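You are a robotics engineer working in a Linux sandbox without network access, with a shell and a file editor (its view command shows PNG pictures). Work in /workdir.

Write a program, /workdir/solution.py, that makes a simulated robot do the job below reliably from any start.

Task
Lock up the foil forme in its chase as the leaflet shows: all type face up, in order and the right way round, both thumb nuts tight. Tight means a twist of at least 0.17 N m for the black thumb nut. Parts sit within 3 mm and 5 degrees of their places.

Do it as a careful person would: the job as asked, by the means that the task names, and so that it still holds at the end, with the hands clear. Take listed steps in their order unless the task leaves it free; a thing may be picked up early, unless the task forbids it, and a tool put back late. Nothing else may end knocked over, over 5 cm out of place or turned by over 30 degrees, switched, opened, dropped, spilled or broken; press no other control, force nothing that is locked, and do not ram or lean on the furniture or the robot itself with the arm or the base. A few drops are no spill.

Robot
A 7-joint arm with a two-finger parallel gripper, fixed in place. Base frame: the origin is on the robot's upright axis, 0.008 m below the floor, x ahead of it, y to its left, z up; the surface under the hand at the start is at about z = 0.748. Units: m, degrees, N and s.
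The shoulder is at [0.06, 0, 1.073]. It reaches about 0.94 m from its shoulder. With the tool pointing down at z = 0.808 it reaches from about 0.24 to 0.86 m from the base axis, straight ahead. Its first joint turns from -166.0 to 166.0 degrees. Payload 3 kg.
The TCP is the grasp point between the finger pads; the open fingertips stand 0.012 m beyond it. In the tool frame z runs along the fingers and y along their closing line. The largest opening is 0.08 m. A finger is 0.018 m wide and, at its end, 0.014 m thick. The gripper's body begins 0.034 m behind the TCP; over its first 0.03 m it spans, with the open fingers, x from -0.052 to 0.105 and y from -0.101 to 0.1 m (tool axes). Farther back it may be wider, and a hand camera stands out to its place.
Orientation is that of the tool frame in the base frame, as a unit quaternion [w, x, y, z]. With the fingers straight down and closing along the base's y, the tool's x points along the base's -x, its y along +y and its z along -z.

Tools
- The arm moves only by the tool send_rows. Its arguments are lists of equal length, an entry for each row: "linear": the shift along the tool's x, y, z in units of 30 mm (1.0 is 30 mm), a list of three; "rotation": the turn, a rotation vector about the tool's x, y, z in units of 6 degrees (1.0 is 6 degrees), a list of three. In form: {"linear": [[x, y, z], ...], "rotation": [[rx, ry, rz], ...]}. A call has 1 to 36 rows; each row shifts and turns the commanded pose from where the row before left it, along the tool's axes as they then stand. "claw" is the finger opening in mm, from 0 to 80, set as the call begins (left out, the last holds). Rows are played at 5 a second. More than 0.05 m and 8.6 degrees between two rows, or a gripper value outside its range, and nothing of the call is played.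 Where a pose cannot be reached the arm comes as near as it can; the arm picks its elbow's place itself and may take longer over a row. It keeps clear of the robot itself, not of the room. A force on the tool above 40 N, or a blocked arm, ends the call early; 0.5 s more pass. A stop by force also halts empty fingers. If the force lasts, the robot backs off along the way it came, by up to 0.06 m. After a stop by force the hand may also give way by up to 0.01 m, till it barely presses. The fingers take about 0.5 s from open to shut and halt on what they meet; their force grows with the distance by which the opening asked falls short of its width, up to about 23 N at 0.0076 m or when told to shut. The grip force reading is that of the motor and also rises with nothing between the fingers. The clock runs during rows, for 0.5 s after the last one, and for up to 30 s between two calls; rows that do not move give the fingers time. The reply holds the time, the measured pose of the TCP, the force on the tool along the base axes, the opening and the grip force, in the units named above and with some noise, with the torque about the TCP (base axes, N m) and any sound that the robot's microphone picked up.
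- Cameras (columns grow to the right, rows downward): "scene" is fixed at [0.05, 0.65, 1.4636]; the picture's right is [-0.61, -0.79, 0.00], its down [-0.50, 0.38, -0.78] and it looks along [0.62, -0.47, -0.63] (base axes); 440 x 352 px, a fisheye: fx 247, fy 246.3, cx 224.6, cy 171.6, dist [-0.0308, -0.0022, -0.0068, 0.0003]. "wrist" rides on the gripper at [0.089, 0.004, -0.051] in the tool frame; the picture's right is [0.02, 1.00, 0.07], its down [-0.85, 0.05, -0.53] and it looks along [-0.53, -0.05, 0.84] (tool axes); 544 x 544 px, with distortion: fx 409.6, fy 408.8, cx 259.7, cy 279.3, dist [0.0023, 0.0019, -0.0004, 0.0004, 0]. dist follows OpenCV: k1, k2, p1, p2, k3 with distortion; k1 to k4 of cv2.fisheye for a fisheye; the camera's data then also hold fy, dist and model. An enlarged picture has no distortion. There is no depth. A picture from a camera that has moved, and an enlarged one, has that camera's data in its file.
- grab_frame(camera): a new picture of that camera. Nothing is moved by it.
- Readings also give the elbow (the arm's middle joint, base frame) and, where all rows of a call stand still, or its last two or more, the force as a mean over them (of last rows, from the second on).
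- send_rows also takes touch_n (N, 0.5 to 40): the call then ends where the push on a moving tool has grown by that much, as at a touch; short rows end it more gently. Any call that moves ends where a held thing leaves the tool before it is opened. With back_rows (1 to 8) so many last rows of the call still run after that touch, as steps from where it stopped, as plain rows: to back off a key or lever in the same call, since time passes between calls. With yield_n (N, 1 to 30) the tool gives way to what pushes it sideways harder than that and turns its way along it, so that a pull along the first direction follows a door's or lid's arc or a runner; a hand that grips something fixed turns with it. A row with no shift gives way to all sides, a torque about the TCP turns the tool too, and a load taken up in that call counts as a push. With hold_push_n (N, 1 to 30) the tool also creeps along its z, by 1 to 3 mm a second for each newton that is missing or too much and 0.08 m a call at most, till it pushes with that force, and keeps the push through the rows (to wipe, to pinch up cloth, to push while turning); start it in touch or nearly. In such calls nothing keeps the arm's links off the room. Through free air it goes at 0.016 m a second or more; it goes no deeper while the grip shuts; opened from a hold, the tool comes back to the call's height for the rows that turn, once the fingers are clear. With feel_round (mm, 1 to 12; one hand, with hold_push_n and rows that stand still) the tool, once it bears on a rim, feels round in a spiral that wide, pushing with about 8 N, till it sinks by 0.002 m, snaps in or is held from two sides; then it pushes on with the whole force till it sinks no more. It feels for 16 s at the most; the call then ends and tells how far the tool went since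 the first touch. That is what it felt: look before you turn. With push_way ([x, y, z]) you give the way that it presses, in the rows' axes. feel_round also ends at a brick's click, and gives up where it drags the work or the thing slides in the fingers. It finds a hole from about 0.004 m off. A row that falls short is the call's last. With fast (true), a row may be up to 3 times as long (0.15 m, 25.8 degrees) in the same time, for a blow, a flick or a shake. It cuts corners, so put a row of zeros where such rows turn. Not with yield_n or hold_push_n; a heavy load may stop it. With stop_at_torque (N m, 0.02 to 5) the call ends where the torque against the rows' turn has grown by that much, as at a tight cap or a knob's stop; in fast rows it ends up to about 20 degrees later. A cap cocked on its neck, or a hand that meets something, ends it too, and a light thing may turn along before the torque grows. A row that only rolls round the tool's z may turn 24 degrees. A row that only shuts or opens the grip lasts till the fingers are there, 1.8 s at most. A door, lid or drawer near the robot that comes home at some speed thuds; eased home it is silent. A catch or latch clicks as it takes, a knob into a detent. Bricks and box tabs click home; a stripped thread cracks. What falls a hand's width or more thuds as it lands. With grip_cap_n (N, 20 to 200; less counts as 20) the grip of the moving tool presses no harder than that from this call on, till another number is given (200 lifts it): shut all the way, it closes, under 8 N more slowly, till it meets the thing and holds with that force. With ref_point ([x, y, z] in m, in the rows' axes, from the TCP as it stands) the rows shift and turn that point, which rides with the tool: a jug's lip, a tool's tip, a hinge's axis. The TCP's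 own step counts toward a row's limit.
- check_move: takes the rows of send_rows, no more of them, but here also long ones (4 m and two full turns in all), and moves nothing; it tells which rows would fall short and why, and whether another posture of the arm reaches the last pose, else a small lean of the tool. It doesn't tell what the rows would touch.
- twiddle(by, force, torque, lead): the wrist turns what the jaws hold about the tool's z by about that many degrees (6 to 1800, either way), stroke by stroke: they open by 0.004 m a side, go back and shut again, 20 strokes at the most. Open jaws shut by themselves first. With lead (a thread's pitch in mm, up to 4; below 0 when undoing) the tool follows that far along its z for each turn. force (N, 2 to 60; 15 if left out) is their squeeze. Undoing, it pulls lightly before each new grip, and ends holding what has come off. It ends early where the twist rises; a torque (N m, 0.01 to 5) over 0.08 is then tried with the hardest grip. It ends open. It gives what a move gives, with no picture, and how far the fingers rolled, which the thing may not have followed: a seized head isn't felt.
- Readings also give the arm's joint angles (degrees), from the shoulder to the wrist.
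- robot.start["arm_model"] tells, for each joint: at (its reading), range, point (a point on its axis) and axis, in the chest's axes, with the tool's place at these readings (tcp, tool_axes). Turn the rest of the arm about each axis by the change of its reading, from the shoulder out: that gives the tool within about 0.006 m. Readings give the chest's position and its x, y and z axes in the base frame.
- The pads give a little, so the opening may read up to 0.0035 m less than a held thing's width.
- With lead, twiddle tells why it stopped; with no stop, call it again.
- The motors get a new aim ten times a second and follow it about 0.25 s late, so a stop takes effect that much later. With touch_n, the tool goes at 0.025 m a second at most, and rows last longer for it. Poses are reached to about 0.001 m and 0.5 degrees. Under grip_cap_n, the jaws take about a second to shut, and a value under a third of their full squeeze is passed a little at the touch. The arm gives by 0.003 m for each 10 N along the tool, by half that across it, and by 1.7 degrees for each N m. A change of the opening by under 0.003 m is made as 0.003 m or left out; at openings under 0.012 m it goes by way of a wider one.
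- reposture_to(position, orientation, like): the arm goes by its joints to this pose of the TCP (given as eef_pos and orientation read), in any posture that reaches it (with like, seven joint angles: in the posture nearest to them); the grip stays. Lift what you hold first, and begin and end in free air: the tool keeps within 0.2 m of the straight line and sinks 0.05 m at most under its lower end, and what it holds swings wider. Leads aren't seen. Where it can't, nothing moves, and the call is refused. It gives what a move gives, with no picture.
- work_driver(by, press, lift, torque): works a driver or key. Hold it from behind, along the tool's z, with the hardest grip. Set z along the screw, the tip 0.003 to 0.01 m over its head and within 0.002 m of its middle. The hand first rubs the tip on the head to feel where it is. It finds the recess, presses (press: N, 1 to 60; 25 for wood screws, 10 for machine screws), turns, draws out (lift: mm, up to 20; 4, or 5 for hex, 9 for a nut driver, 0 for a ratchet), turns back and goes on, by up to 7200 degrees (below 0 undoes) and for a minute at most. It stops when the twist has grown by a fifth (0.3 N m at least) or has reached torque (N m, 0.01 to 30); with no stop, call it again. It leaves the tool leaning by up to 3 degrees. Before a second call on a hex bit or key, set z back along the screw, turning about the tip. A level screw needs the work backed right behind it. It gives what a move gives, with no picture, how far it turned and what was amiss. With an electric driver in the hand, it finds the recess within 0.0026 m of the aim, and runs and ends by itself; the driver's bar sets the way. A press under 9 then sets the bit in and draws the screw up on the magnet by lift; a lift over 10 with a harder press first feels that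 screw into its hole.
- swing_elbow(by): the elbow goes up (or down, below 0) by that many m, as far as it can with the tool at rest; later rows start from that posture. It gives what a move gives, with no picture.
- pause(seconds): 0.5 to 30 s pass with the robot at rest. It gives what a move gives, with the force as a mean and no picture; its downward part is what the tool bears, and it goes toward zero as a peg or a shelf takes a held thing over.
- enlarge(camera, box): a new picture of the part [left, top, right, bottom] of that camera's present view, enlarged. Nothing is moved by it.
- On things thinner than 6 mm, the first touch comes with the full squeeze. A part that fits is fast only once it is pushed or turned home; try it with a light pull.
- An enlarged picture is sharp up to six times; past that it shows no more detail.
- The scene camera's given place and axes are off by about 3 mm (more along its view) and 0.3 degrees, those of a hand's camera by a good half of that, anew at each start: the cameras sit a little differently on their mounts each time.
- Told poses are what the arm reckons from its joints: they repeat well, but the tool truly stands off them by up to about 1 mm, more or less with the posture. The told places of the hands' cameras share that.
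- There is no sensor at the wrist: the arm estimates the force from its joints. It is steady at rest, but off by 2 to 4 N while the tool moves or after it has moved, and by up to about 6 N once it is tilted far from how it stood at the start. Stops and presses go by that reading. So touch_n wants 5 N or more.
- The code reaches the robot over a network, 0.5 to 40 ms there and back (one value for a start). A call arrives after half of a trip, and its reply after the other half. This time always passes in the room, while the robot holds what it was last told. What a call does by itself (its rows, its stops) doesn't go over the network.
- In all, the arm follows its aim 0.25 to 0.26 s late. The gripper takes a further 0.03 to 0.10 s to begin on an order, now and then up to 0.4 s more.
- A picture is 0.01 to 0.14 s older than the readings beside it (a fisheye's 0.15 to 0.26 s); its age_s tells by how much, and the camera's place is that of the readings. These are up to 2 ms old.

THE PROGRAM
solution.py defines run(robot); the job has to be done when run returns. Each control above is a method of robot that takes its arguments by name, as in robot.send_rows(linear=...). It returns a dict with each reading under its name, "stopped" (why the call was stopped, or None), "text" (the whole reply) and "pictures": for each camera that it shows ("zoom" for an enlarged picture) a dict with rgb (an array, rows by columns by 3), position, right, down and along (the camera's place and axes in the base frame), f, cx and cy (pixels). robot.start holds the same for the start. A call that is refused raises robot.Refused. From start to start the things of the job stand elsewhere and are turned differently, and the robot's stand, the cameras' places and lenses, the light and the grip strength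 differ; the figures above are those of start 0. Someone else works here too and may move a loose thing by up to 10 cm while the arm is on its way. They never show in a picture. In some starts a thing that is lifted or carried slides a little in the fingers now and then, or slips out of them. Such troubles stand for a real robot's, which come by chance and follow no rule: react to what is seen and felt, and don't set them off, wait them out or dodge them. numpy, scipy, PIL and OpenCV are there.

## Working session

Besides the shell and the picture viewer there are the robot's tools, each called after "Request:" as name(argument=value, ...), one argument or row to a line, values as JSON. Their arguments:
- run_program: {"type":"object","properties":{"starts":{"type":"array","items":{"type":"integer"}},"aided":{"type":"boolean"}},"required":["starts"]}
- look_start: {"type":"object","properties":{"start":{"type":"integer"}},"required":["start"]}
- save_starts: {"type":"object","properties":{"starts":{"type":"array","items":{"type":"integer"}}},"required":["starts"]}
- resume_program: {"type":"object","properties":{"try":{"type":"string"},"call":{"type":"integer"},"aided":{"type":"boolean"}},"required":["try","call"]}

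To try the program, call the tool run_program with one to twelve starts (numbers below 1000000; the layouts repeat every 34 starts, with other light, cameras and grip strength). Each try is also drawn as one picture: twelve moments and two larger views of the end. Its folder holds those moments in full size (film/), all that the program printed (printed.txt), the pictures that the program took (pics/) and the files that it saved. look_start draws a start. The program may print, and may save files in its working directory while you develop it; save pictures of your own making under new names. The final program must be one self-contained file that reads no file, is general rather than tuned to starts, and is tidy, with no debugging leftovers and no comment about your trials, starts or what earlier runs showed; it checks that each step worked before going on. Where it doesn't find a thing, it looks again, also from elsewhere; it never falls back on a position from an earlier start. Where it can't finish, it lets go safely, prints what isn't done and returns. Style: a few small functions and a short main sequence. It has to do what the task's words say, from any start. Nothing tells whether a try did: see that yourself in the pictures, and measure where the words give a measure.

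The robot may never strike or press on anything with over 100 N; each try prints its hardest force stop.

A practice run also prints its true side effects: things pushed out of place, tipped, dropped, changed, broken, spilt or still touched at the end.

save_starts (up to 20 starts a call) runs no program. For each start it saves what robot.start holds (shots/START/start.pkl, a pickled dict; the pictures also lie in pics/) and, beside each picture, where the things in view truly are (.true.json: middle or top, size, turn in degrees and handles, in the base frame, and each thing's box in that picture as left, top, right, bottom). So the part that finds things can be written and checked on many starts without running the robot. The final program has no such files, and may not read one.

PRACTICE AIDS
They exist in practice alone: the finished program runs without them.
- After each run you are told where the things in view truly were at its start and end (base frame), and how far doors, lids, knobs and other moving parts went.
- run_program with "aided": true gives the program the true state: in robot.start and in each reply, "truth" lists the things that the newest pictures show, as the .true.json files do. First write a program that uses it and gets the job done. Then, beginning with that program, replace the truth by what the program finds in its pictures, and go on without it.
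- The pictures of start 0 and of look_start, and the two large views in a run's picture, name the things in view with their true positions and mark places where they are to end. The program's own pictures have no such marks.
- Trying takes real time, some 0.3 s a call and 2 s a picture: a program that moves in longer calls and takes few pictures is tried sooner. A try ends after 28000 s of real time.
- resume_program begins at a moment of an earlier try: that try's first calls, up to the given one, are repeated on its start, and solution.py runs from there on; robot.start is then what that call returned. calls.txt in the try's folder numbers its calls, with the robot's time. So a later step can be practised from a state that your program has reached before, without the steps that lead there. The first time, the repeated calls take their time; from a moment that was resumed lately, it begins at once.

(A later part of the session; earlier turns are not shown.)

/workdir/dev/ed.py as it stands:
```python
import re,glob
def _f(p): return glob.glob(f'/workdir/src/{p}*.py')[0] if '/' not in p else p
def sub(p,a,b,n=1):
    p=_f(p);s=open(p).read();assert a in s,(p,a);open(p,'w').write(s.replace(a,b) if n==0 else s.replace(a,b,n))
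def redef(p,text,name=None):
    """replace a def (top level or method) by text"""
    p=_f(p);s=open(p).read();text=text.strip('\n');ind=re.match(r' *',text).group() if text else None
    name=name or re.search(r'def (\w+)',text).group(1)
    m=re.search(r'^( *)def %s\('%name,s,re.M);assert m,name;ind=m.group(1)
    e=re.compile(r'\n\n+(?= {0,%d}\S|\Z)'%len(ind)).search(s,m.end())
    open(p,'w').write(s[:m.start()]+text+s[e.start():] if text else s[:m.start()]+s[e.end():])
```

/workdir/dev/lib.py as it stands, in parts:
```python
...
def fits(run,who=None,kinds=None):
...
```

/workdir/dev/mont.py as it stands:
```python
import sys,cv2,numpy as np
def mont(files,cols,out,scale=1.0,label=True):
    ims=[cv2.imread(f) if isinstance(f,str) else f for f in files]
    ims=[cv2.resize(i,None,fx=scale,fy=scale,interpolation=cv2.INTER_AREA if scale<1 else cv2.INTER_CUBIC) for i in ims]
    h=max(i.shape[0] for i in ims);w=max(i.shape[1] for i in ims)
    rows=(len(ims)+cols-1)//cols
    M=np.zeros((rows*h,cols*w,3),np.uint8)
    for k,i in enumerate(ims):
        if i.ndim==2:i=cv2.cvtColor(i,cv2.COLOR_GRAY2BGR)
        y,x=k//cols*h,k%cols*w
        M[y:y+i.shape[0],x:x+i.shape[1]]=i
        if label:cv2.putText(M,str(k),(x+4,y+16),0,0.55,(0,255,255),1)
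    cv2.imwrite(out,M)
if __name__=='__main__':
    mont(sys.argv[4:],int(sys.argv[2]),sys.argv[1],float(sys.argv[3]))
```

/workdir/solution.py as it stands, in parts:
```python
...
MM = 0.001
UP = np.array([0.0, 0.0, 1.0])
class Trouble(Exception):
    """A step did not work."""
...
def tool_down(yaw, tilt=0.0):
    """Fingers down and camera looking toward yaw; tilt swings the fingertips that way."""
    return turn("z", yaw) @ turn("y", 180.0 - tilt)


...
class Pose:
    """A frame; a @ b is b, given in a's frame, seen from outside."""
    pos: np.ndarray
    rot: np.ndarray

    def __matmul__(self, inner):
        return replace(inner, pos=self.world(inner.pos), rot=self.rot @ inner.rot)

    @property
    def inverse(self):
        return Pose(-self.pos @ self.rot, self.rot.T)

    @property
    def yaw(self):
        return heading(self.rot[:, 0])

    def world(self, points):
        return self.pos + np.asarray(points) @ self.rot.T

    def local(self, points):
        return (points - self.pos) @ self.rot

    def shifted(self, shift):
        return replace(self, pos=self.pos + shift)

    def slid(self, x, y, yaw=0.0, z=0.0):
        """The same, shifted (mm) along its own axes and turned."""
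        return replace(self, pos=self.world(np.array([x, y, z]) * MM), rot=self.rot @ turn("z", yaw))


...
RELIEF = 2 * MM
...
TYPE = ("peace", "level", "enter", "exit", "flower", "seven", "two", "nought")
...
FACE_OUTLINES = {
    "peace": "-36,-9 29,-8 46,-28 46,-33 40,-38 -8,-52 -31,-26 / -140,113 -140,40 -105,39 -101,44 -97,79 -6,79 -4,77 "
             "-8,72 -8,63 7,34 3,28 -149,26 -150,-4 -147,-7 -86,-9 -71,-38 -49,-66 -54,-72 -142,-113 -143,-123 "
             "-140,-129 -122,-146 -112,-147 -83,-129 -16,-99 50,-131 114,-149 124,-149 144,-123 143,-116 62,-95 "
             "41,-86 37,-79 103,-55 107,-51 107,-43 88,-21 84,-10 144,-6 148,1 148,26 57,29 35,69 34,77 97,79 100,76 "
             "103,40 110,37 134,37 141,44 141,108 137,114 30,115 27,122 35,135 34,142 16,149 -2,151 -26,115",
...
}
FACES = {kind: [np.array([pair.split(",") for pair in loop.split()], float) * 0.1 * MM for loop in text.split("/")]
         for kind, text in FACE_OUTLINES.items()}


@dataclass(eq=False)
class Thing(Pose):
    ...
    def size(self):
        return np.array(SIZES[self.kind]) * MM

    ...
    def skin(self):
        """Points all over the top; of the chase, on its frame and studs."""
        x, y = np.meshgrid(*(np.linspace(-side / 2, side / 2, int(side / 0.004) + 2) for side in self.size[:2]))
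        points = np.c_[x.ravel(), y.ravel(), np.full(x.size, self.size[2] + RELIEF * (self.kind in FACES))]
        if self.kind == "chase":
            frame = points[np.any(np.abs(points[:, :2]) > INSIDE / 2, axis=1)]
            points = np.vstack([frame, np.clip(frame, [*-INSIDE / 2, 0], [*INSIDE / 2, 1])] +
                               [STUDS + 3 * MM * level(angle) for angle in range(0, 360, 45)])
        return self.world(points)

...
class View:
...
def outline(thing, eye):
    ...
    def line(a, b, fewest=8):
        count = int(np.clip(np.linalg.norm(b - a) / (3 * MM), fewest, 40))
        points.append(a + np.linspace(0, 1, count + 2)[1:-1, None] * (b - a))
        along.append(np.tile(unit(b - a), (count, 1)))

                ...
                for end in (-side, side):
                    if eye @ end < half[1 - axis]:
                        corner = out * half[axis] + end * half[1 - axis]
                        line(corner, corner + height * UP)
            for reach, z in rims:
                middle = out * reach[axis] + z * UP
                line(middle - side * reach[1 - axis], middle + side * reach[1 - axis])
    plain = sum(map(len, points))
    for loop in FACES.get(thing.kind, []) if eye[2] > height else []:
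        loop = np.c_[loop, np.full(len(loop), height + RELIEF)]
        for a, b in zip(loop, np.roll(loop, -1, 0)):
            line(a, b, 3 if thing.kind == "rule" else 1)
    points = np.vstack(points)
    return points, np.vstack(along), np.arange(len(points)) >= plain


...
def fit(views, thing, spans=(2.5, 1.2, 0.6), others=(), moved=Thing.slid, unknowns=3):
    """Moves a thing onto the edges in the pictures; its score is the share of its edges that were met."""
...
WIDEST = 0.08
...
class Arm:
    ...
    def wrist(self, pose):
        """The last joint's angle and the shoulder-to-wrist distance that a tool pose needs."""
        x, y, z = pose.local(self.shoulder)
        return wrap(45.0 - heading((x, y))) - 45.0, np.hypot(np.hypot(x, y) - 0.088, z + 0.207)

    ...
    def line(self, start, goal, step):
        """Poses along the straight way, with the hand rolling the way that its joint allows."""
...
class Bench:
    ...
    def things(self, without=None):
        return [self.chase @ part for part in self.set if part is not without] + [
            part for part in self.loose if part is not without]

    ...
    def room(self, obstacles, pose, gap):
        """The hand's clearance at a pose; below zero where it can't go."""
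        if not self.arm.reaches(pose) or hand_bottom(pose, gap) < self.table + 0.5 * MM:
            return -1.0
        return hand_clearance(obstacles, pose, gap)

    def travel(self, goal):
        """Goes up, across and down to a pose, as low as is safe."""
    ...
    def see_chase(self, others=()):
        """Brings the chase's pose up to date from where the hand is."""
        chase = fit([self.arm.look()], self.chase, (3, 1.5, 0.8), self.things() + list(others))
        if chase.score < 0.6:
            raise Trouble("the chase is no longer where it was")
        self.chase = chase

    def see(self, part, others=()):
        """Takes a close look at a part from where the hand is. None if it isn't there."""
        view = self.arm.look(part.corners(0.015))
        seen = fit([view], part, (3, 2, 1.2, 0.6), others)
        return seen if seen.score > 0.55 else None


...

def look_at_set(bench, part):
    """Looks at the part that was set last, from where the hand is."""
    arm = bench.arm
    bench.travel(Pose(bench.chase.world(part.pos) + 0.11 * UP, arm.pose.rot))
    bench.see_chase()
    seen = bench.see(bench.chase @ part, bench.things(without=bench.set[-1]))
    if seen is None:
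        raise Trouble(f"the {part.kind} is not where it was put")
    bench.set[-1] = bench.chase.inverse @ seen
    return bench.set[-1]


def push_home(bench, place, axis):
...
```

View /workdir/v/m.png

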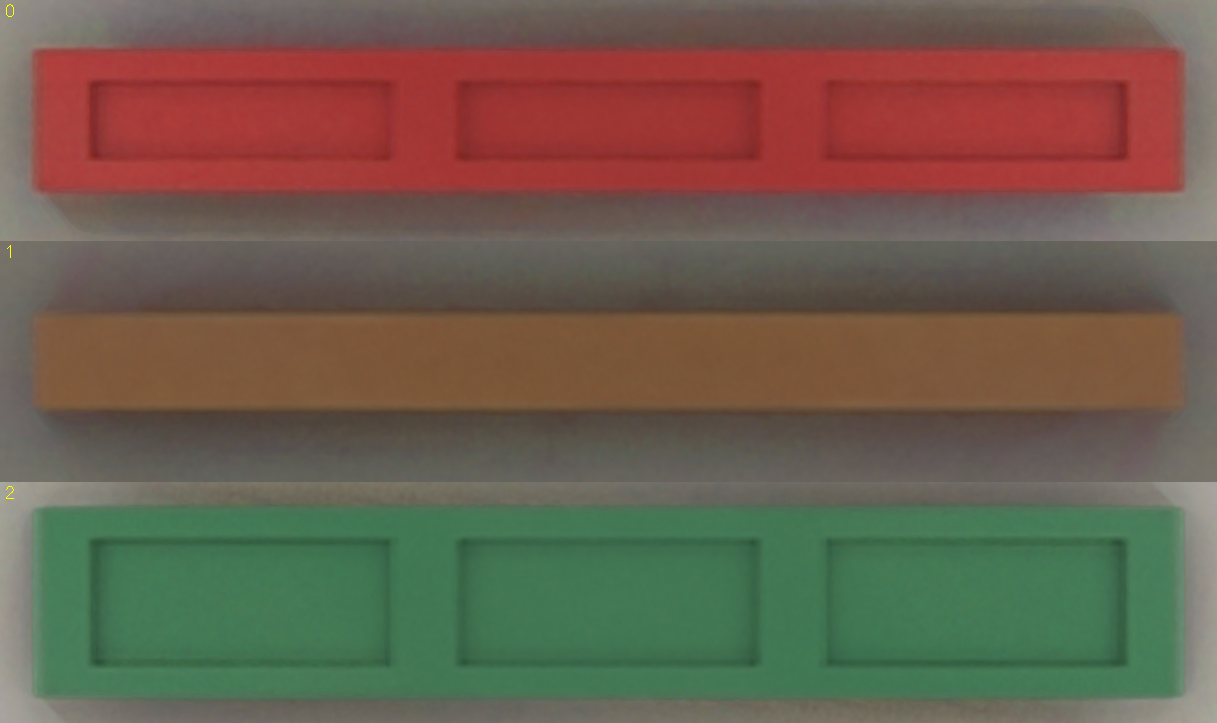

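```bash
cd /workdir && python3 - <<'EOF'
exec(open('/workdir/dev/ed.py').read())
sub('a2','''FACES = {kind: [np.array([pair.split(",") for pair in loop.split()], float) * 0.1 * MM for loop in text.split("/")]
         for kind, text in FACE_OUTLINES.items()}
''','''FACES = {kind: [np.array([pair.split(",") for pair in loop.split()], float) * 0.1 * MM for loop in text.split("/")]
         for kind, text in FACE_OUTLINES.items()}
POCKETS = {kind: [np.array([(x - 19, -y), (x - 19, y), (x + 19, y), (x + 19, -y)]) * MM for x in (-46, 0, 46)]
           for kind, y in (("red", 5), ("green", 8))}
''')
sub('b1','''    for loop in FACES.get(thing.kind, []) if eye[2] > height else []:
        loop = np.c_[loop, np.full(len(loop), height + RELIEF)]
        for a, b in zip(loop, np.roll(loop, -1, 0)):
            line(a, b, 3 if thing.kind == "rule" else 1)''','''    relief = FACES | POCKETS if np.linalg.norm(eye) < 0.26 else FACES
    for loop in relief.get(thing.kind, []) if eye[2] > height else []:
        loop = np.c_[loop, np.full(len(loop), thing.height)]
        for a, b in zip(loop, np.roll(loop, -1, 0)):
            line(a, b, 1 if thing.kind in TYPE else 4)''')
sub('a2','''    @property
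    def top(self):''','''    @property
    def height(self):
        return self.size[2] + RELIEF * (self.kind in FACES)

    @property
    def top(self):''')
sub('a2','np.full(x.size, self.size[2] + RELIEF * (self.kind in FACES))','np.full(x.size, self.height)')
redef('g_','''def look_at_set(bench, part):
    """Looks at the part that was set last, with the camera nearly straight above it."""
    arm = bench.arm
    poses = [bench.chase @ Pose(part.pos + 0.115 * UP, tool_down(angle)).slid(-55, 0) for angle in (0, 90, 180, 270)]
    bench.travel(min((pose for pose in poses if bench.room(bench.tall, pose, WIDEST) > 0.005),
                     key=lambda pose: abs(arm.wrist(pose)[0] - arm.wrist(arm.pose)[0])))
    bench.see_chase()
    seen = bench.see(bench.chase @ part, bench.things(without=bench.set[-1]))
    if seen is None:
        raise Trouble(f"the {part.kind} is not where it was put")
    bench.set[-1] = bench.chase.inverse @ seen
    return bench.set[-1]''')
EOF
python3 - <<'EOF'
exec(open('/workdir/dev/lib.py').read())
for v,g,r,o in fits('017*','see'):
    n=fit([v],g,(3,2,1.2,.6),o);print(g.kind,g.local(r.pos)/MM,'%.2f'%r.score,'->',g.local(n.pos)/MM,'%.2f'%n.score)
EOF
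cat src/*.py dev/trace.py dev/x1.py > solution.py; python3 -c "import solution"
```

```text
rule [-0.59 -0.44  0.  ] 0.95 -> [-0.11 -0.44  0.  ] 0.95
rule [0.42 1.37 0.  ] 0.79 -> [0.42 1.37 0.  ] 0.79
green [-1.11  0.51  0.  ] 1.00 -> [-0.76  0.5   0.  ] 1.00
green [ 0.19 -0.02  0.  ] 0.74 -> [ 0.81 -0.03  0.  ] 0.82
green [0.3 3.4 0. ] 0.81 -> [ 0.55 -0.5   0.  ] 0.78
```

Request:
resume_program(
  try="015_start9",
  call=430,
  aided=true,
)

```text
start 9: the program ran to its end; ended at 957 s after 114 calls; force stops 0; side effects: none; picture: runs/018_start9/film.png
truly, at the start (base frame, m): steel chase middle [0.402, 0.408, 0.762], turned 166.0 degrees; red head furniture middle [0.714, 0.254, 0.755], turned 15.0 degrees; beech reglet middle [0.28, 0.637, 0.755], turned -115.0 degrees; green furniture middle [-0.024, 0.595, 0.755], turned -124.0 degrees; green furniture middle [0.621, 0.084, 0.755], turned -77.0 degrees; brass rule middle [0.133, 0.728, 0.76], turned -23.0 degrees; brass rule middle [0.713, 0.374, 0.76], turned -54.0 degrees; peace character type middle [0.584, 0.209, 0.76], turned -20.0 degrees; level character type middle [0.196, 0.451, 0.76], turned 119.0 degrees; enter character type middle [0.752, 0.17, 0.76], turned -25.0 degrees; exit character type middle [0.07, 0.586, 0.76], turned 78.0 degrees; flower ornament middle [0.228, 0.527, 0.76], turned -28.0 degrees; figure seven type middle [0.529, 0.269, 0.76], turned -149.0 degrees; figure two type middle [0.136, 0.411, 0.76], turned 33.0 degrees; figure nought type middle [0.639, 0.303, 0.76], turned 44.0 degrees; figure two type middle [0.13, 0.541, 0.76], turned 11.0 degrees
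truly, at the end (base frame, m): steel chase middle [0.402, 0.408, 0.762], turned 166.0 degrees; red head furniture middle [0.41, 0.325, 0.763], turned 166.0 degrees; beech reglet middle [0.425, 0.386, 0.763], turned -14.0 degrees; green furniture middle [0.344, 0.407, 0.763], turned 76.0 degrees; green furniture middle [0.44, 0.444, 0.763], turned -14.0 degrees; brass rule middle [0.436, 0.427, 0.768], turned -14.0 degrees; brass rule middle [0.413, 0.339, 0.768], turned 166.0 degrees; peace character type middle [0.472, 0.349, 0.768], turned 166.0 degrees; level character type middle [0.437, 0.358, 0.768], turned 166.0 degrees; enter character type middle [0.402, 0.367, 0.768], turned 166.0 degrees; exit character type middle [0.367, 0.376, 0.768], turned 166.0 degrees; flower ornament middle [0.487, 0.392, 0.768], turned -14.0 degrees; figure seven type middle [0.462, 0.398, 0.768], turned 166.0 degrees; figure two type middle [0.398, 0.414, 0.768], turned 166.0 degrees; figure nought type middle [0.42, 0.409, 0.768], turned 166.0 degrees; figure two type middle [0.441, 0.403, 0.768], turned 166.0 degrees
```

```bash
cd /workdir; d=$(ls -d runs/* | tail -1); echo $d; grep -v '^  [0-9]' $d/trace.txt | grep -v 'fit chase' | grep -v '^    {' | sed 's/.*chest axes/../' | cut -c1-420 | tail -50;  python3 dev/mont.py v/m.png 5 0.5 $(ls $d/pics/*.png | tail -12 | sed -n '1,8p;11,12p')
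```

```text
runs/018_start9
===== 13 rule 2 754.8
fit rule 0.95 moved [-0.11 -0.44  0.  ] -0.0 vs true [0.25 0.01 0.06] 0.2
held rule [-0.23 -0.   -1.77] [-0.   -0.53 -0.  ] true [-0.43 -0.37  0.6 ]
fit rule 0.94 moved [-0.52  1.11  0.  ] 0.0 vs true [ 0.36 -0.53  0.06] -0.2
SET rule [0.18 1.11 0.  ] 0.0
===== 14 green 25 797.6
fit green 1.00 moved [-0.49  0.34  0.  ] -0.0 vs true [-0.26  0.77  0.06] 0.4
held green [ 0.08 -0.    0.8 ] [0.   0.35 0.  ] true [-0.68  0.35  1.26]
fit green 0.93 moved [-1.2  -0.23  0.  ] -0.1 vs true [0.54 0.08 0.06] -0.4
fit green 0.83 moved [0.11 0.05 0.  ] -0.2 vs true [0.51 0.25 0.06] 0.4
fit green 0.63 moved [0.15 0.99 0.  ] 0.3 vs true [0.38 0.43 0.06] -0.2
SET green [ 0.26  0.99 -0.  ] 0.0
===== 15 green 60 857.8
fit green 0.98 moved [-0.1  -0.12  0.  ] -0.5 vs true [-0.06  0.21  0.06] -0.8
held green [ 0.33 -0.    2.7 ] [ 0.    2.07 -0.  ] true [-0.65  0.87  0.59]
fit green 0.86 moved [-0.23  1.03  0.  ] 0.7 vs true [ 0.83 -0.07  0.06] 0.4
fit green 0.89 moved [-0.21 -0.65  0.  ] -0.1 vs true [ 0.84 -0.01  0.06] 0.4
fit green 0.84 moved [0.13 0.04 0.  ] -0.7 vs true [-0.11  0.26  0.06] -0.2
SET green [-0.07  0.04 -0.  ] -0.1
===== 16 quoin 95 924.2
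fit quoin 0.77 moved [-0.16  0.48  0.  ] 0.7 vs true None
held quoin [-0.46 -0.    0.9 ] [-0.   -0.48 -0.  ] true [ 0.11 -0.15  0.8 ]
fit quoin 0.63 moved [-0.22  0.19  0.  ] -0.1 vs true [0.3  0.02 0.06] -0.3
SET quoin [-0.22  0.59  0.  ] -0.1
===== 17 quoin 112 951.5
fit quoin 0.55 moved [0.32 0.31 0.  ] 0.3 vs true [ 0.45 -0.01  0.06] 0.5
^^^^^^
  File "solution.py", line 1051, in set_part
    part, grip, spot = fetch(bench, place)
                       ~~~~~^^^^^^^^^^^^^^
  File "solution.py", line 1020, in fetch
    raise Trouble(f"the {part.kind} is no longer where it was")
<run_path>.Trouble: the quoin is no longer where it was
```

View /workdir/v/m.png

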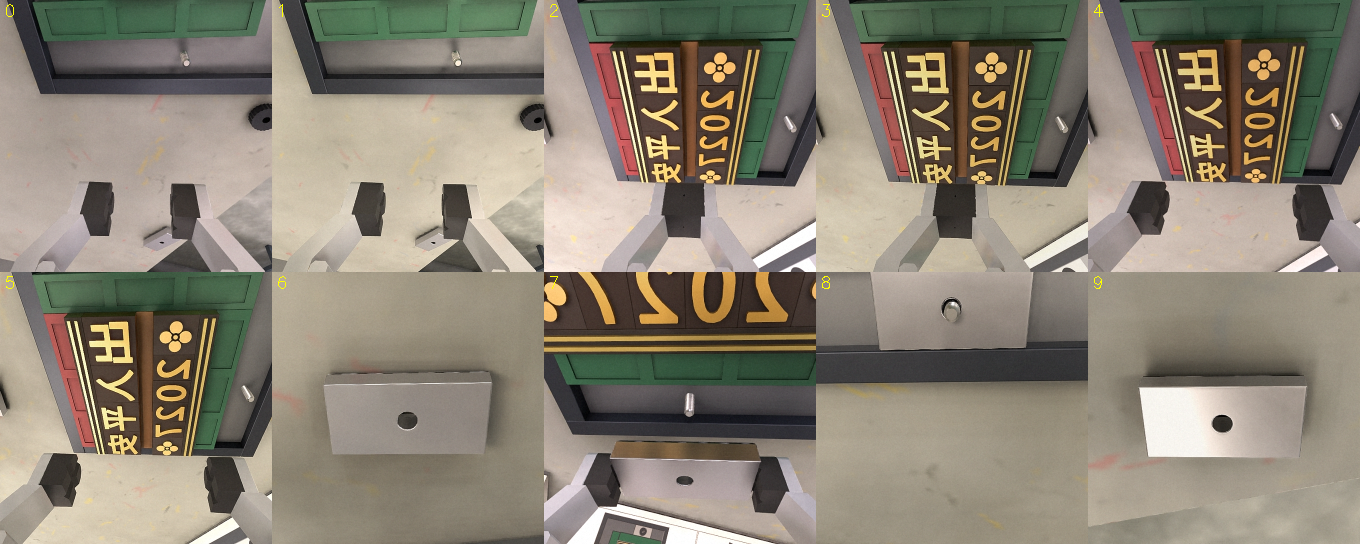

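```bash
cd /workdir && ls && wc -l src/*.py dev/*.py
```

```text
dev
pics
runs
shots
solution.py
src
start0
v
   83 src/a1_head.py
  103 src/a2_things.py
  143 src/b1_view.py
  149 src/b2_find.py
   58 src/b3_room.py
  140 src/c_arm.py
  101 src/d_survey.py
   77 src/e_bench.py
  122 src/f_handle.py
   95 src/g_job.py
   48 dev/base.py
   23 dev/cal.py
   29 dev/collect.py
    9 dev/collect2.py
   17 dev/det.py
   12 dev/det2.py
   11 dev/ed.py
   24 dev/geo.py
   32 dev/lib.py
   45 dev/meas.py
   24 dev/meas2.py
   15 dev/mont.py
   30 dev/obs.py
   14 dev/stats.py
   60 dev/trace.py
   17 dev/x1.py
 1481 total
```

```bash
cd /workdir && cat src/a1_head.py src/a2_things.py src/b1_view.py
```

```text
"""Sets the foil forme in its chase, step by step as on the leaflet, and locks it up.

Lengths are in m and angles in degrees, unless a name or comment says otherwise.
"""
import functools
import itertools
from dataclasses import dataclass, replace

import cv2
import numpy as np
from scipy import ndimage
from scipy.optimize import least_squares
from scipy.sparse import csgraph
from scipy.spatial import Delaunay, KDTree, distance
from scipy.spatial.transform import Rotation

MM = 0.001
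UP = np.array([0.0, 0.0, 1.0])


class Trouble(Exception):
    """A step did not work."""


# ---------------------------------------------------------------- geometry

def unit(v):
    return v / np.linalg.norm(v, axis=-1, keepdims=True)


def wrap(angle, period=360.0):
    return (angle + period / 2) % period - period / 2


def turn(axis, angle):
    return Rotation.from_euler(axis, angle, degrees=True).as_matrix()


def heading(v):
    return np.degrees(np.arctan2(v[1], v[0]))


def level(angle):
    """The level unit vector with this heading."""
    return np.array([np.cos(np.radians(angle)), np.sin(np.radians(angle)), 0.0])


def tool_down(yaw, tilt=0.0):
    """Fingers down and camera looking toward yaw; tilt swings the fingertips that way."""
    return turn("z", yaw) @ turn("y", 180.0 - tilt)


@dataclass(eq=False)
class Pose:
    """A frame; a @ b is b, given in a's frame, seen from outside."""
    pos: np.ndarray
    rot: np.ndarray

    def __matmul__(self, inner):
        return replace(inner, pos=self.world(inner.pos), rot=self.rot @ inner.rot)

    @property
    def inverse(self):
        return Pose(-self.pos @ self.rot, self.rot.T)

    @property
    def yaw(self):
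        return heading(self.rot[:, 0])

    def world(self, points):
        return self.pos + np.asarray(points) @ self.rot.T

    def local(self, points):
        return (points - self.pos) @ self.rot

    def shifted(self, shift):
        return replace(self, pos=self.pos + shift)

    def slid(self, x, y, yaw=0.0, z=0.0):
        """The same, shifted (mm) along its own axes and turned."""
        return replace(self, pos=self.world(np.array([x, y, z]) * MM), rot=self.rot @ turn("z", yaw))


# ---------------------------------------------------------------- the things

# Length, width and height in mm. Faces of type and rules stand RELIEF above that.
SIZES = {"chase": (228, 204, 17), "red": (144, 18, 12), "green": (144, 24, 12), "reglet": (144, 12, 12),
         "rule": (144, 12, 21.3), "quoin": (60, 30, 12), "nut": (26, 26, 10),
         "peace": (36, 36, 21.3), "level": (36, 36, 21.3), "enter": (36, 36, 21.3), "exit": (36, 36, 21.3),
         "flower": (28, 30, 21.3), "seven": (22, 30, 21.3), "two": (22, 30, 21.3), "nought": (22, 30, 21.3),
         "finger": (24, 30, 60), "palm": (44, 210, 64)}
RELIEF = 2 * MM
INSIDE = np.array([200.0, 176.0]) * MM
FLOOR = 8 * MM
STUDS = np.array([[-27.2, -72.6, 26.0], [84.6, 15.7, 26.0]]) * MM
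BORES = {"quoin": 8 * MM, "nut": 7 * MM}
TYPE = ("peace", "level", "enter", "exit", "flower", "seven", "two", "nought")
# The turn after which a thing looks the same again.
SYMMETRY = {kind: 360 if kind in TYPE else 180 for kind in SIZES} | {"flower": 180, "nought": 180, "nut": 30}
# The bars' hue, how far it may be off, and their least saturation.
HUES = {"red": (-2, 14, 0.7), "green": (148, 25, 0.3), "reglet": (22, 18, 0.35), "rule": (42, 25, 0.3)}

# Outlines of the raised faces as they lie in the forme: x,y in 0.1 mm, the raised side to the left.
FACE_OUTLINES = {
    "peace": "-36,-9 29,-8 46,-28 46,-33 40,-38 -8,-52 -31,-26 / -140,113 -140,40 -105,39 -101,44 -97,79 -6,79 -4,77 "
             "-8,72 -8,63 7,34 3,28 -149,26 -150,-4 -147,-7 -86,-9 -71,-38 -49,-66 -54,-72 -142,-113 -143,-123 "
             "-140,-129 -122,-146 -112,-147 -83,-129 -16,-99 50,-131 114,-149 124,-149 144,-123 143,-116 62,-95 "
             "41,-86 37,-79 103,-55 107,-51 107,-43 88,-21 84,-10 144,-6 148,1 148,26 57,29 35,69 34,77 97,79 100,76 "
             "103,40 110,37 134,37 141,44 141,108 137,114 30,115 27,122 35,135 34,142 16,149 -2,151 -26,115",
    "level": "69,110 75,104 55,62 45,32 45,20 62,10 22,8 20,105 24,109 / -24,110 -19,105 -19,10 -53,8 -51,12 -41,16 "
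             "-40,25 -63,72 -74,105 -70,109 / -124,150 -132,144 -132,112 -113,109 -104,104 -112,99 -113,88 -75,9 "
             "-143,8 -150,2 -150,-30 -26,-32 -21,-35 -17,-148 15,-149 19,-146 20,-37 23,-33 146,-32 149,-29 149,1 "
             "143,8 79,9 91,48 110,90 108,98 97,105 131,111 132,144 125,150",
    "enter": "55,149 47,149 33,138 -2,101 -27,63 -68,-21 -89,-55 -120,-90 -150,-112 -133,-148 -121,-146 -99,-130 "
             "-67,-97 -40,-54 -6,12 28,-59 51,-91 80,-121 120,-149 130,-147 149,-129 149,-117 103,-85 71,-49 57,-27 "
             "34,24 23,66 42,91 70,116 68,132",
    "exit": "131,119 94,121 88,115 86,38 26,38 23,43 22,146 15,150 -15,150 -24,141 -24,40 -87,38 -90,43 -91,118 "
            "-102,122 -132,121 -137,114 -135,4 -128,0 -25,-1 -23,-86 -25,-95 -101,-94 -105,-89 -106,-7 -144,-5 "
            "-150,-11 -149,-146 -146,-149 -106,-149 -105,-137 -101,-132 147,-131 150,-122 150,-15 146,-6 112,-5 "
            "103,-11 101,-95 27,-95 23,-89 23,-5 27,0 129,0 133,4",
    "flower": "14,-26 1,-29 -20,-26 -34,-36 -41,-49 -40,-82 -35,-91 -19,-103 -4,-106 13,-103 34,-86 40,-74 41,-60 "
              "34,-43 / -8,15 -15,8 -15,-7 -9,-13 1,-14 12,-5 14,3 3,15 / -80,41 -91,36 -106,16 -106,-14 -100,-26 "
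              "-84,-38 -57,-40 -44,-34 -29,-17 -28,17 -41,33 -55,41 / 61,43 39,36 26,20 29,4 26,-19 42,-36 68,-41 "
              "84,-35 99,-21 105,-9 106,4 99,22 89,33 76,41 / -18,105 -27,100 -40,83 -41,51 -35,39 -19,27 -10,30 "
              "13,27 21,31 35,46 41,63 39,78 34,88 13,105 -3,108",
    "seven": "-79,120 -82,116 -82,92 -53,52 -29,-1 -18,-53 -14,-116 -11,-119 27,-118 30,-90 26,-52 16,-8 -3,41 "
             "-26,80 73,82 77,85 77,118 66,121",
    "two": "-25,115 -41,106 -62,81 -68,63 -68,35 -64,18 -38,-29 4,-76 2,-81 -7,-82 -73,-81 -80,-90 -80,-111 "
           "-72,-120 77,-119 79,-90 30,-46 -2,-9 -22,26 -26,52 -20,68 -10,78 4,84 28,80 54,59 61,59 79,74 80,86 "
           "61,104 39,115 20,120 -7,120",
    "nought": "-10,84 5,84 18,75 32,49 36,28 36,-27 33,-43 18,-74 5,-83 -13,-81 -23,-73 -35,-42 -38,-17 -38,15 -33,52 "
              "-25,72 / -16,119 -34,114 -50,104 -68,77 -79,34 -81,-16 -71,-69 -56,-96 -43,-108 -25,-116 11,-119 "
              "31,-113 50,-98 68,-70 79,-25 79,29 67,74 48,101 32,114 12,120",
    "rule": "698,15 698,35 -698,35 -698,15 / 698,-35 698,-15 -698,-15 -698,-35",
}
FACES = {kind: [np.array([pair.split(",") for pair in loop.split()], float) * 0.1 * MM for loop in text.split("/")]
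         for kind, text in FACE_OUTLINES.items()}
POCKETS = {kind: [np.array([(x - 19, -y), (x - 19, y), (x + 19, y), (x + 19, -y)]) * MM for x in (-46, 0, 46)]
           for kind, y in (("red", 5), ("green", 8))}


@dataclass(eq=False)
class Thing(Pose):
    """A block; pos is the middle of its underside."""
    kind: str
    score: float = 0.0

    @property
    def size(self):
        return np.array(SIZES[self.kind]) * MM

    @property
    def height(self):
        return self.size[2] + RELIEF * (self.kind in FACES)

    @property
    def top(self):
        return self.world(self.size * UP)

    def corners(self, margin=0.0):
        signs = np.array(list(itertools.product((-0.5, 0.5), (-0.5, 0.5), (0, 1))))
        return self.world(signs * (self.size + [2 * margin, 2 * margin, 0]))

    def skin(self):
        """Points all over the top; of the chase, on its frame and studs."""
        x, y = np.meshgrid(*(np.linspace(-side / 2, side / 2, int(side / 0.004) + 2) for side in self.size[:2]))
        points = np.c_[x.ravel(), y.ravel(), np.full(x.size, self.height)]
        if self.kind == "chase":
            frame = points[np.any(np.abs(points[:, :2]) > INSIDE / 2, axis=1)]
            points = np.vstack([frame, np.clip(frame, [*-INSIDE / 2, 0], [*INSIDE / 2, 1])] +
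                               [STUDS + 3 * MM * level(angle) for angle in range(0, 360, 45)])
        return self.world(points)

    def distance(self, points):
        """How far points lie outside the outline, seen from above."""
        return (np.abs(self.local(points)[..., :2]) - self.size[:2] / 2).max(-1)

    def hides(self, points, eye):
        """Which points lie behind this block, seen from eye."""
        start = self.local(eye)
        way = self.local(points) - start + 1e-12
        near, far = (self.size * [-0.5, -0.5, 0] - start) / way, (self.size * [0.5, 0.5, 1] - start) / way
        enter, leave = np.minimum(near, far).max(-1), np.maximum(near, far).min(-1)
        return (enter < leave) & (enter < 1.003) & (leave > 0)


# ---------------------------------------------------------------- pictures

class View:
    """A picture with its camera; error is the mount's turn (rad) and shift in the camera's axes."""

    def __init__(self, picture, error, fingers=()):
        self.picture, self.fingers = picture, list(fingers)
        self.rgb = picture["rgb"].astype(np.float32)
        self.focus = np.array([picture["f"], picture.get("fy", picture["f"])])
        self.centre = np.array([picture["cx"], picture["cy"]])
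        self.dist = np.array(picture.get("dist", np.zeros(5)), float)
        self.told = Rotation.from_matrix(np.c_[picture["right"], picture["down"], picture["along"]])
        self.correct(error)

    def correct(self, error):
        self.eye = np.array(self.picture["position"]) + self.told.apply(error[3:])
        self.axes = (self.told * Rotation.from_rotvec(error[:3])).as_matrix()

    def project(self, points):
        local = (points - self.eye) @ self.axes
        depth = np.maximum(local[..., 2], 0.01)
        x, y = np.clip(local[..., 0] / depth, -1.2, 1.2), np.clip(local[..., 1] / depth, -1.2, 1.2)
        k1, k2, p1, p2, k3 = self.dist
        r = x * x + y * y
        gain = 1 + r * (k1 + r * (k2 + r * k3))
        bent = (x * gain + 2 * p1 * x * y + p2 * (r + 2 * x * x), y * gain + 2 * p2 * x * y + p1 * (r + 2 * y * y))
        return np.stack(bent, -1) * self.focus + self.centre

    def rays(self, pixels):
        flat = cv2.undistortPoints(((pixels - self.centre) / self.focus)[None], np.eye(3), self.dist).reshape(-1, 2)
        return unit(np.c_[flat, np.ones(len(flat))] @ self.axes.T)

    def sees(self, points, others=()):
        pixels = self.project(points)
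        seen = np.all((pixels > 3) & (pixels < len(self.rgb) - 4), -1)
        for other in self.fingers + list(others):
            seen &= ~other.hides(points, self.eye)
        return seen

    def sample(self, pixels):
        pixels = pixels.astype(np.float32)
        return cv2.remap(self.rgb, pixels[..., 0], pixels[..., 1], cv2.INTER_CUBIC, borderMode=cv2.BORDER_REPLICATE)

    def pixel_size(self, point):
        return (point - self.eye) @ self.axes[:, 2] / self.focus[0]


def outline(thing, eye):
    """Points on the edges of a thing that show from eye, the edges' directions, and which are of its face."""
    half, height, eye = thing.size[:2] / 2, thing.size[2], thing.local(eye)
    foot = 0.6 * MM
    points, along = [], []

    def line(a, b, fewest=8):
        count = int(np.clip(np.linalg.norm(b - a) / (3 * MM), fewest, 40))
        points.append(a + np.linspace(0, 1, count + 2)[1:-1, None] * (b - a))
        along.append(np.tile(unit(b - a), (count, 1)))

    def arc(radius, z, angles):
        points.append([radius * level(angle) + z * UP for angle in angles])
        along.append([level(angle + 90) for angle in angles])

    if thing.kind in BORES:
        arc(BORES[thing.kind] / 2, height, np.arange(0, 360, 12))
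    if thing.kind == "nut":
        angles = np.arange(0, 360, 3.7)
        facing = np.array([level(angle) @ eye > half[0] for angle in angles])
        arc(half[0], height, angles[~facing])
        if facing.any():
            arc(half[0], foot, angles[facing])
    else:
        for axis, sign in itertools.product((0, 1), (-1, 1)):
            out, side = sign * np.eye(3)[axis], np.eye(3)[1 - axis]
            facing = eye @ out > half[axis]
            rims = [(half, foot if facing else height)]
            if thing.kind == "chase":
                rims.append((INSIDE / 2, height if eye @ out > INSIDE[axis] / 2 else FLOOR))
            elif facing:
                rims.append((half, height))
                for end in (-side, side):
                    if eye @ end < half[1 - axis]:
                        corner = out * half[axis] + end * half[1 - axis]
                        line(corner, corner + height * UP)
            for reach, z in rims:
                middle = out * reach[axis] + z * UP
                line(middle - side * reach[1 - axis], middle + side * reach[1 - axis])
    plain = sum(map(len, points))
    relief = FACES | POCKETS if np.linalg.norm(eye) < 0.26 else FACES
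    for loop in relief.get(thing.kind, []) if eye[2] > height else []:
        loop = np.c_[loop, np.full(len(loop), thing.height)]
        for a, b in zip(loop, np.roll(loop, -1, 0)):
            line(a, b, 1 if thing.kind in TYPE else 4)
    points = np.vstack(points)
    return points, np.vstack(along), np.arange(len(points)) >= plain


def edge_profiles(view, thing, span, others=()):
    """The colour gradient across each visible edge point of a thing, up to span to either side."""
    points, along, raised = outline(thing, view.eye)
    seen = view.sees(thing.world(points), others)
    if seen.sum() < 12:
        raise Trouble(f"the {thing.kind} is out of sight")
    points, along, raised = points[seen], along[seen], raised[seen]
    pixels = view.project(thing.world(points))
    tangents = unit(view.project(thing.world(points + along * 0.1 * MM)) - pixels)
    normals = tangents[:, ::-1] * [-1, 1]
    offsets = np.arange(-(reach := int(max(span / view.pixel_size(thing.pos), 2)) + 2), reach + 0.1, 0.5)
    across = pixels[:, None] + offsets[:, None] * normals[:, None]
    colours = np.mean([view.sample(across + shift * tangents[:, None]) for shift in (-3, -1.5, 0, 1.5, 3)], 0)
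    slope = 2 * ndimage.gaussian_filter1d(colours, 1.6, axis=1, order=1, mode="nearest")
    slope[raised] = np.minimum(slope[raised], 0.0)
    slope += slope - slope.mean(-1, keepdims=True)
    light = ndimage.gaussian_filter1d(colours.mean(-1), 8, axis=1, mode="nearest")
    return points, pixels, normals, offsets, np.linalg.norm(slope, axis=-1), np.maximum(light, 0) + 20


def edge_marks(view, thing, span, others=()):
    """Pairs model points with the nearest strong edges; gives a function for their weighted misses."""
    points, pixels, normals, offsets, slope, light = edge_profiles(view, thing, span, others)
    peaks = (slope[:, 1:-1] >= slope[:, :-2]) & (slope[:, 1:-1] > slope[:, 2:])
    merit = (slope / light * np.exp(-(offsets / offsets[-1]) ** 2))[:, 1:-1] * peaks
    rows, best = np.arange(len(points)), merit.argmax(1) + 1
    before, at, after = (slope[rows, best + k] for k in (-1, 0, 1))
    shift = offsets[best] + np.clip(0.25 * (after - before) / (2 * at - before - after + 1e-6), -0.5, 0.5)
    found = pixels + shift[:, None] * normals
    weight = np.clip(merit.max(1) / 0.08, 0, 1)
    return lambda moved: ((view.project(moved.world(points)) - found) * normals).sum(1), weight


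def fit(views, thing, spans=(2.5, 1.2, 0.6), others=(), moved=Thing.slid, unknowns=3):
    """Moves a thing onto the edges in the pictures; its score is the share of its edges that were met."""
    for span in spans:
        marks = [edge_marks(view, thing, span * MM, others) for view in views]
        grain = max(0.2 * span * MM / views[0].pixel_size(thing.pos), 0.4)

        def misses(change):
            return np.concatenate([miss(moved(thing, *change)) * weight for miss, weight in marks] + [0.05 * change])

        thing = moved(thing, *least_squares(misses, np.zeros(unknowns), loss="cauchy", f_scale=grain).x)
    thing.score = np.mean(np.concatenate([(np.abs(miss(thing)) < 3 * grain) * weight for miss, weight in marks]))
    return thing
```

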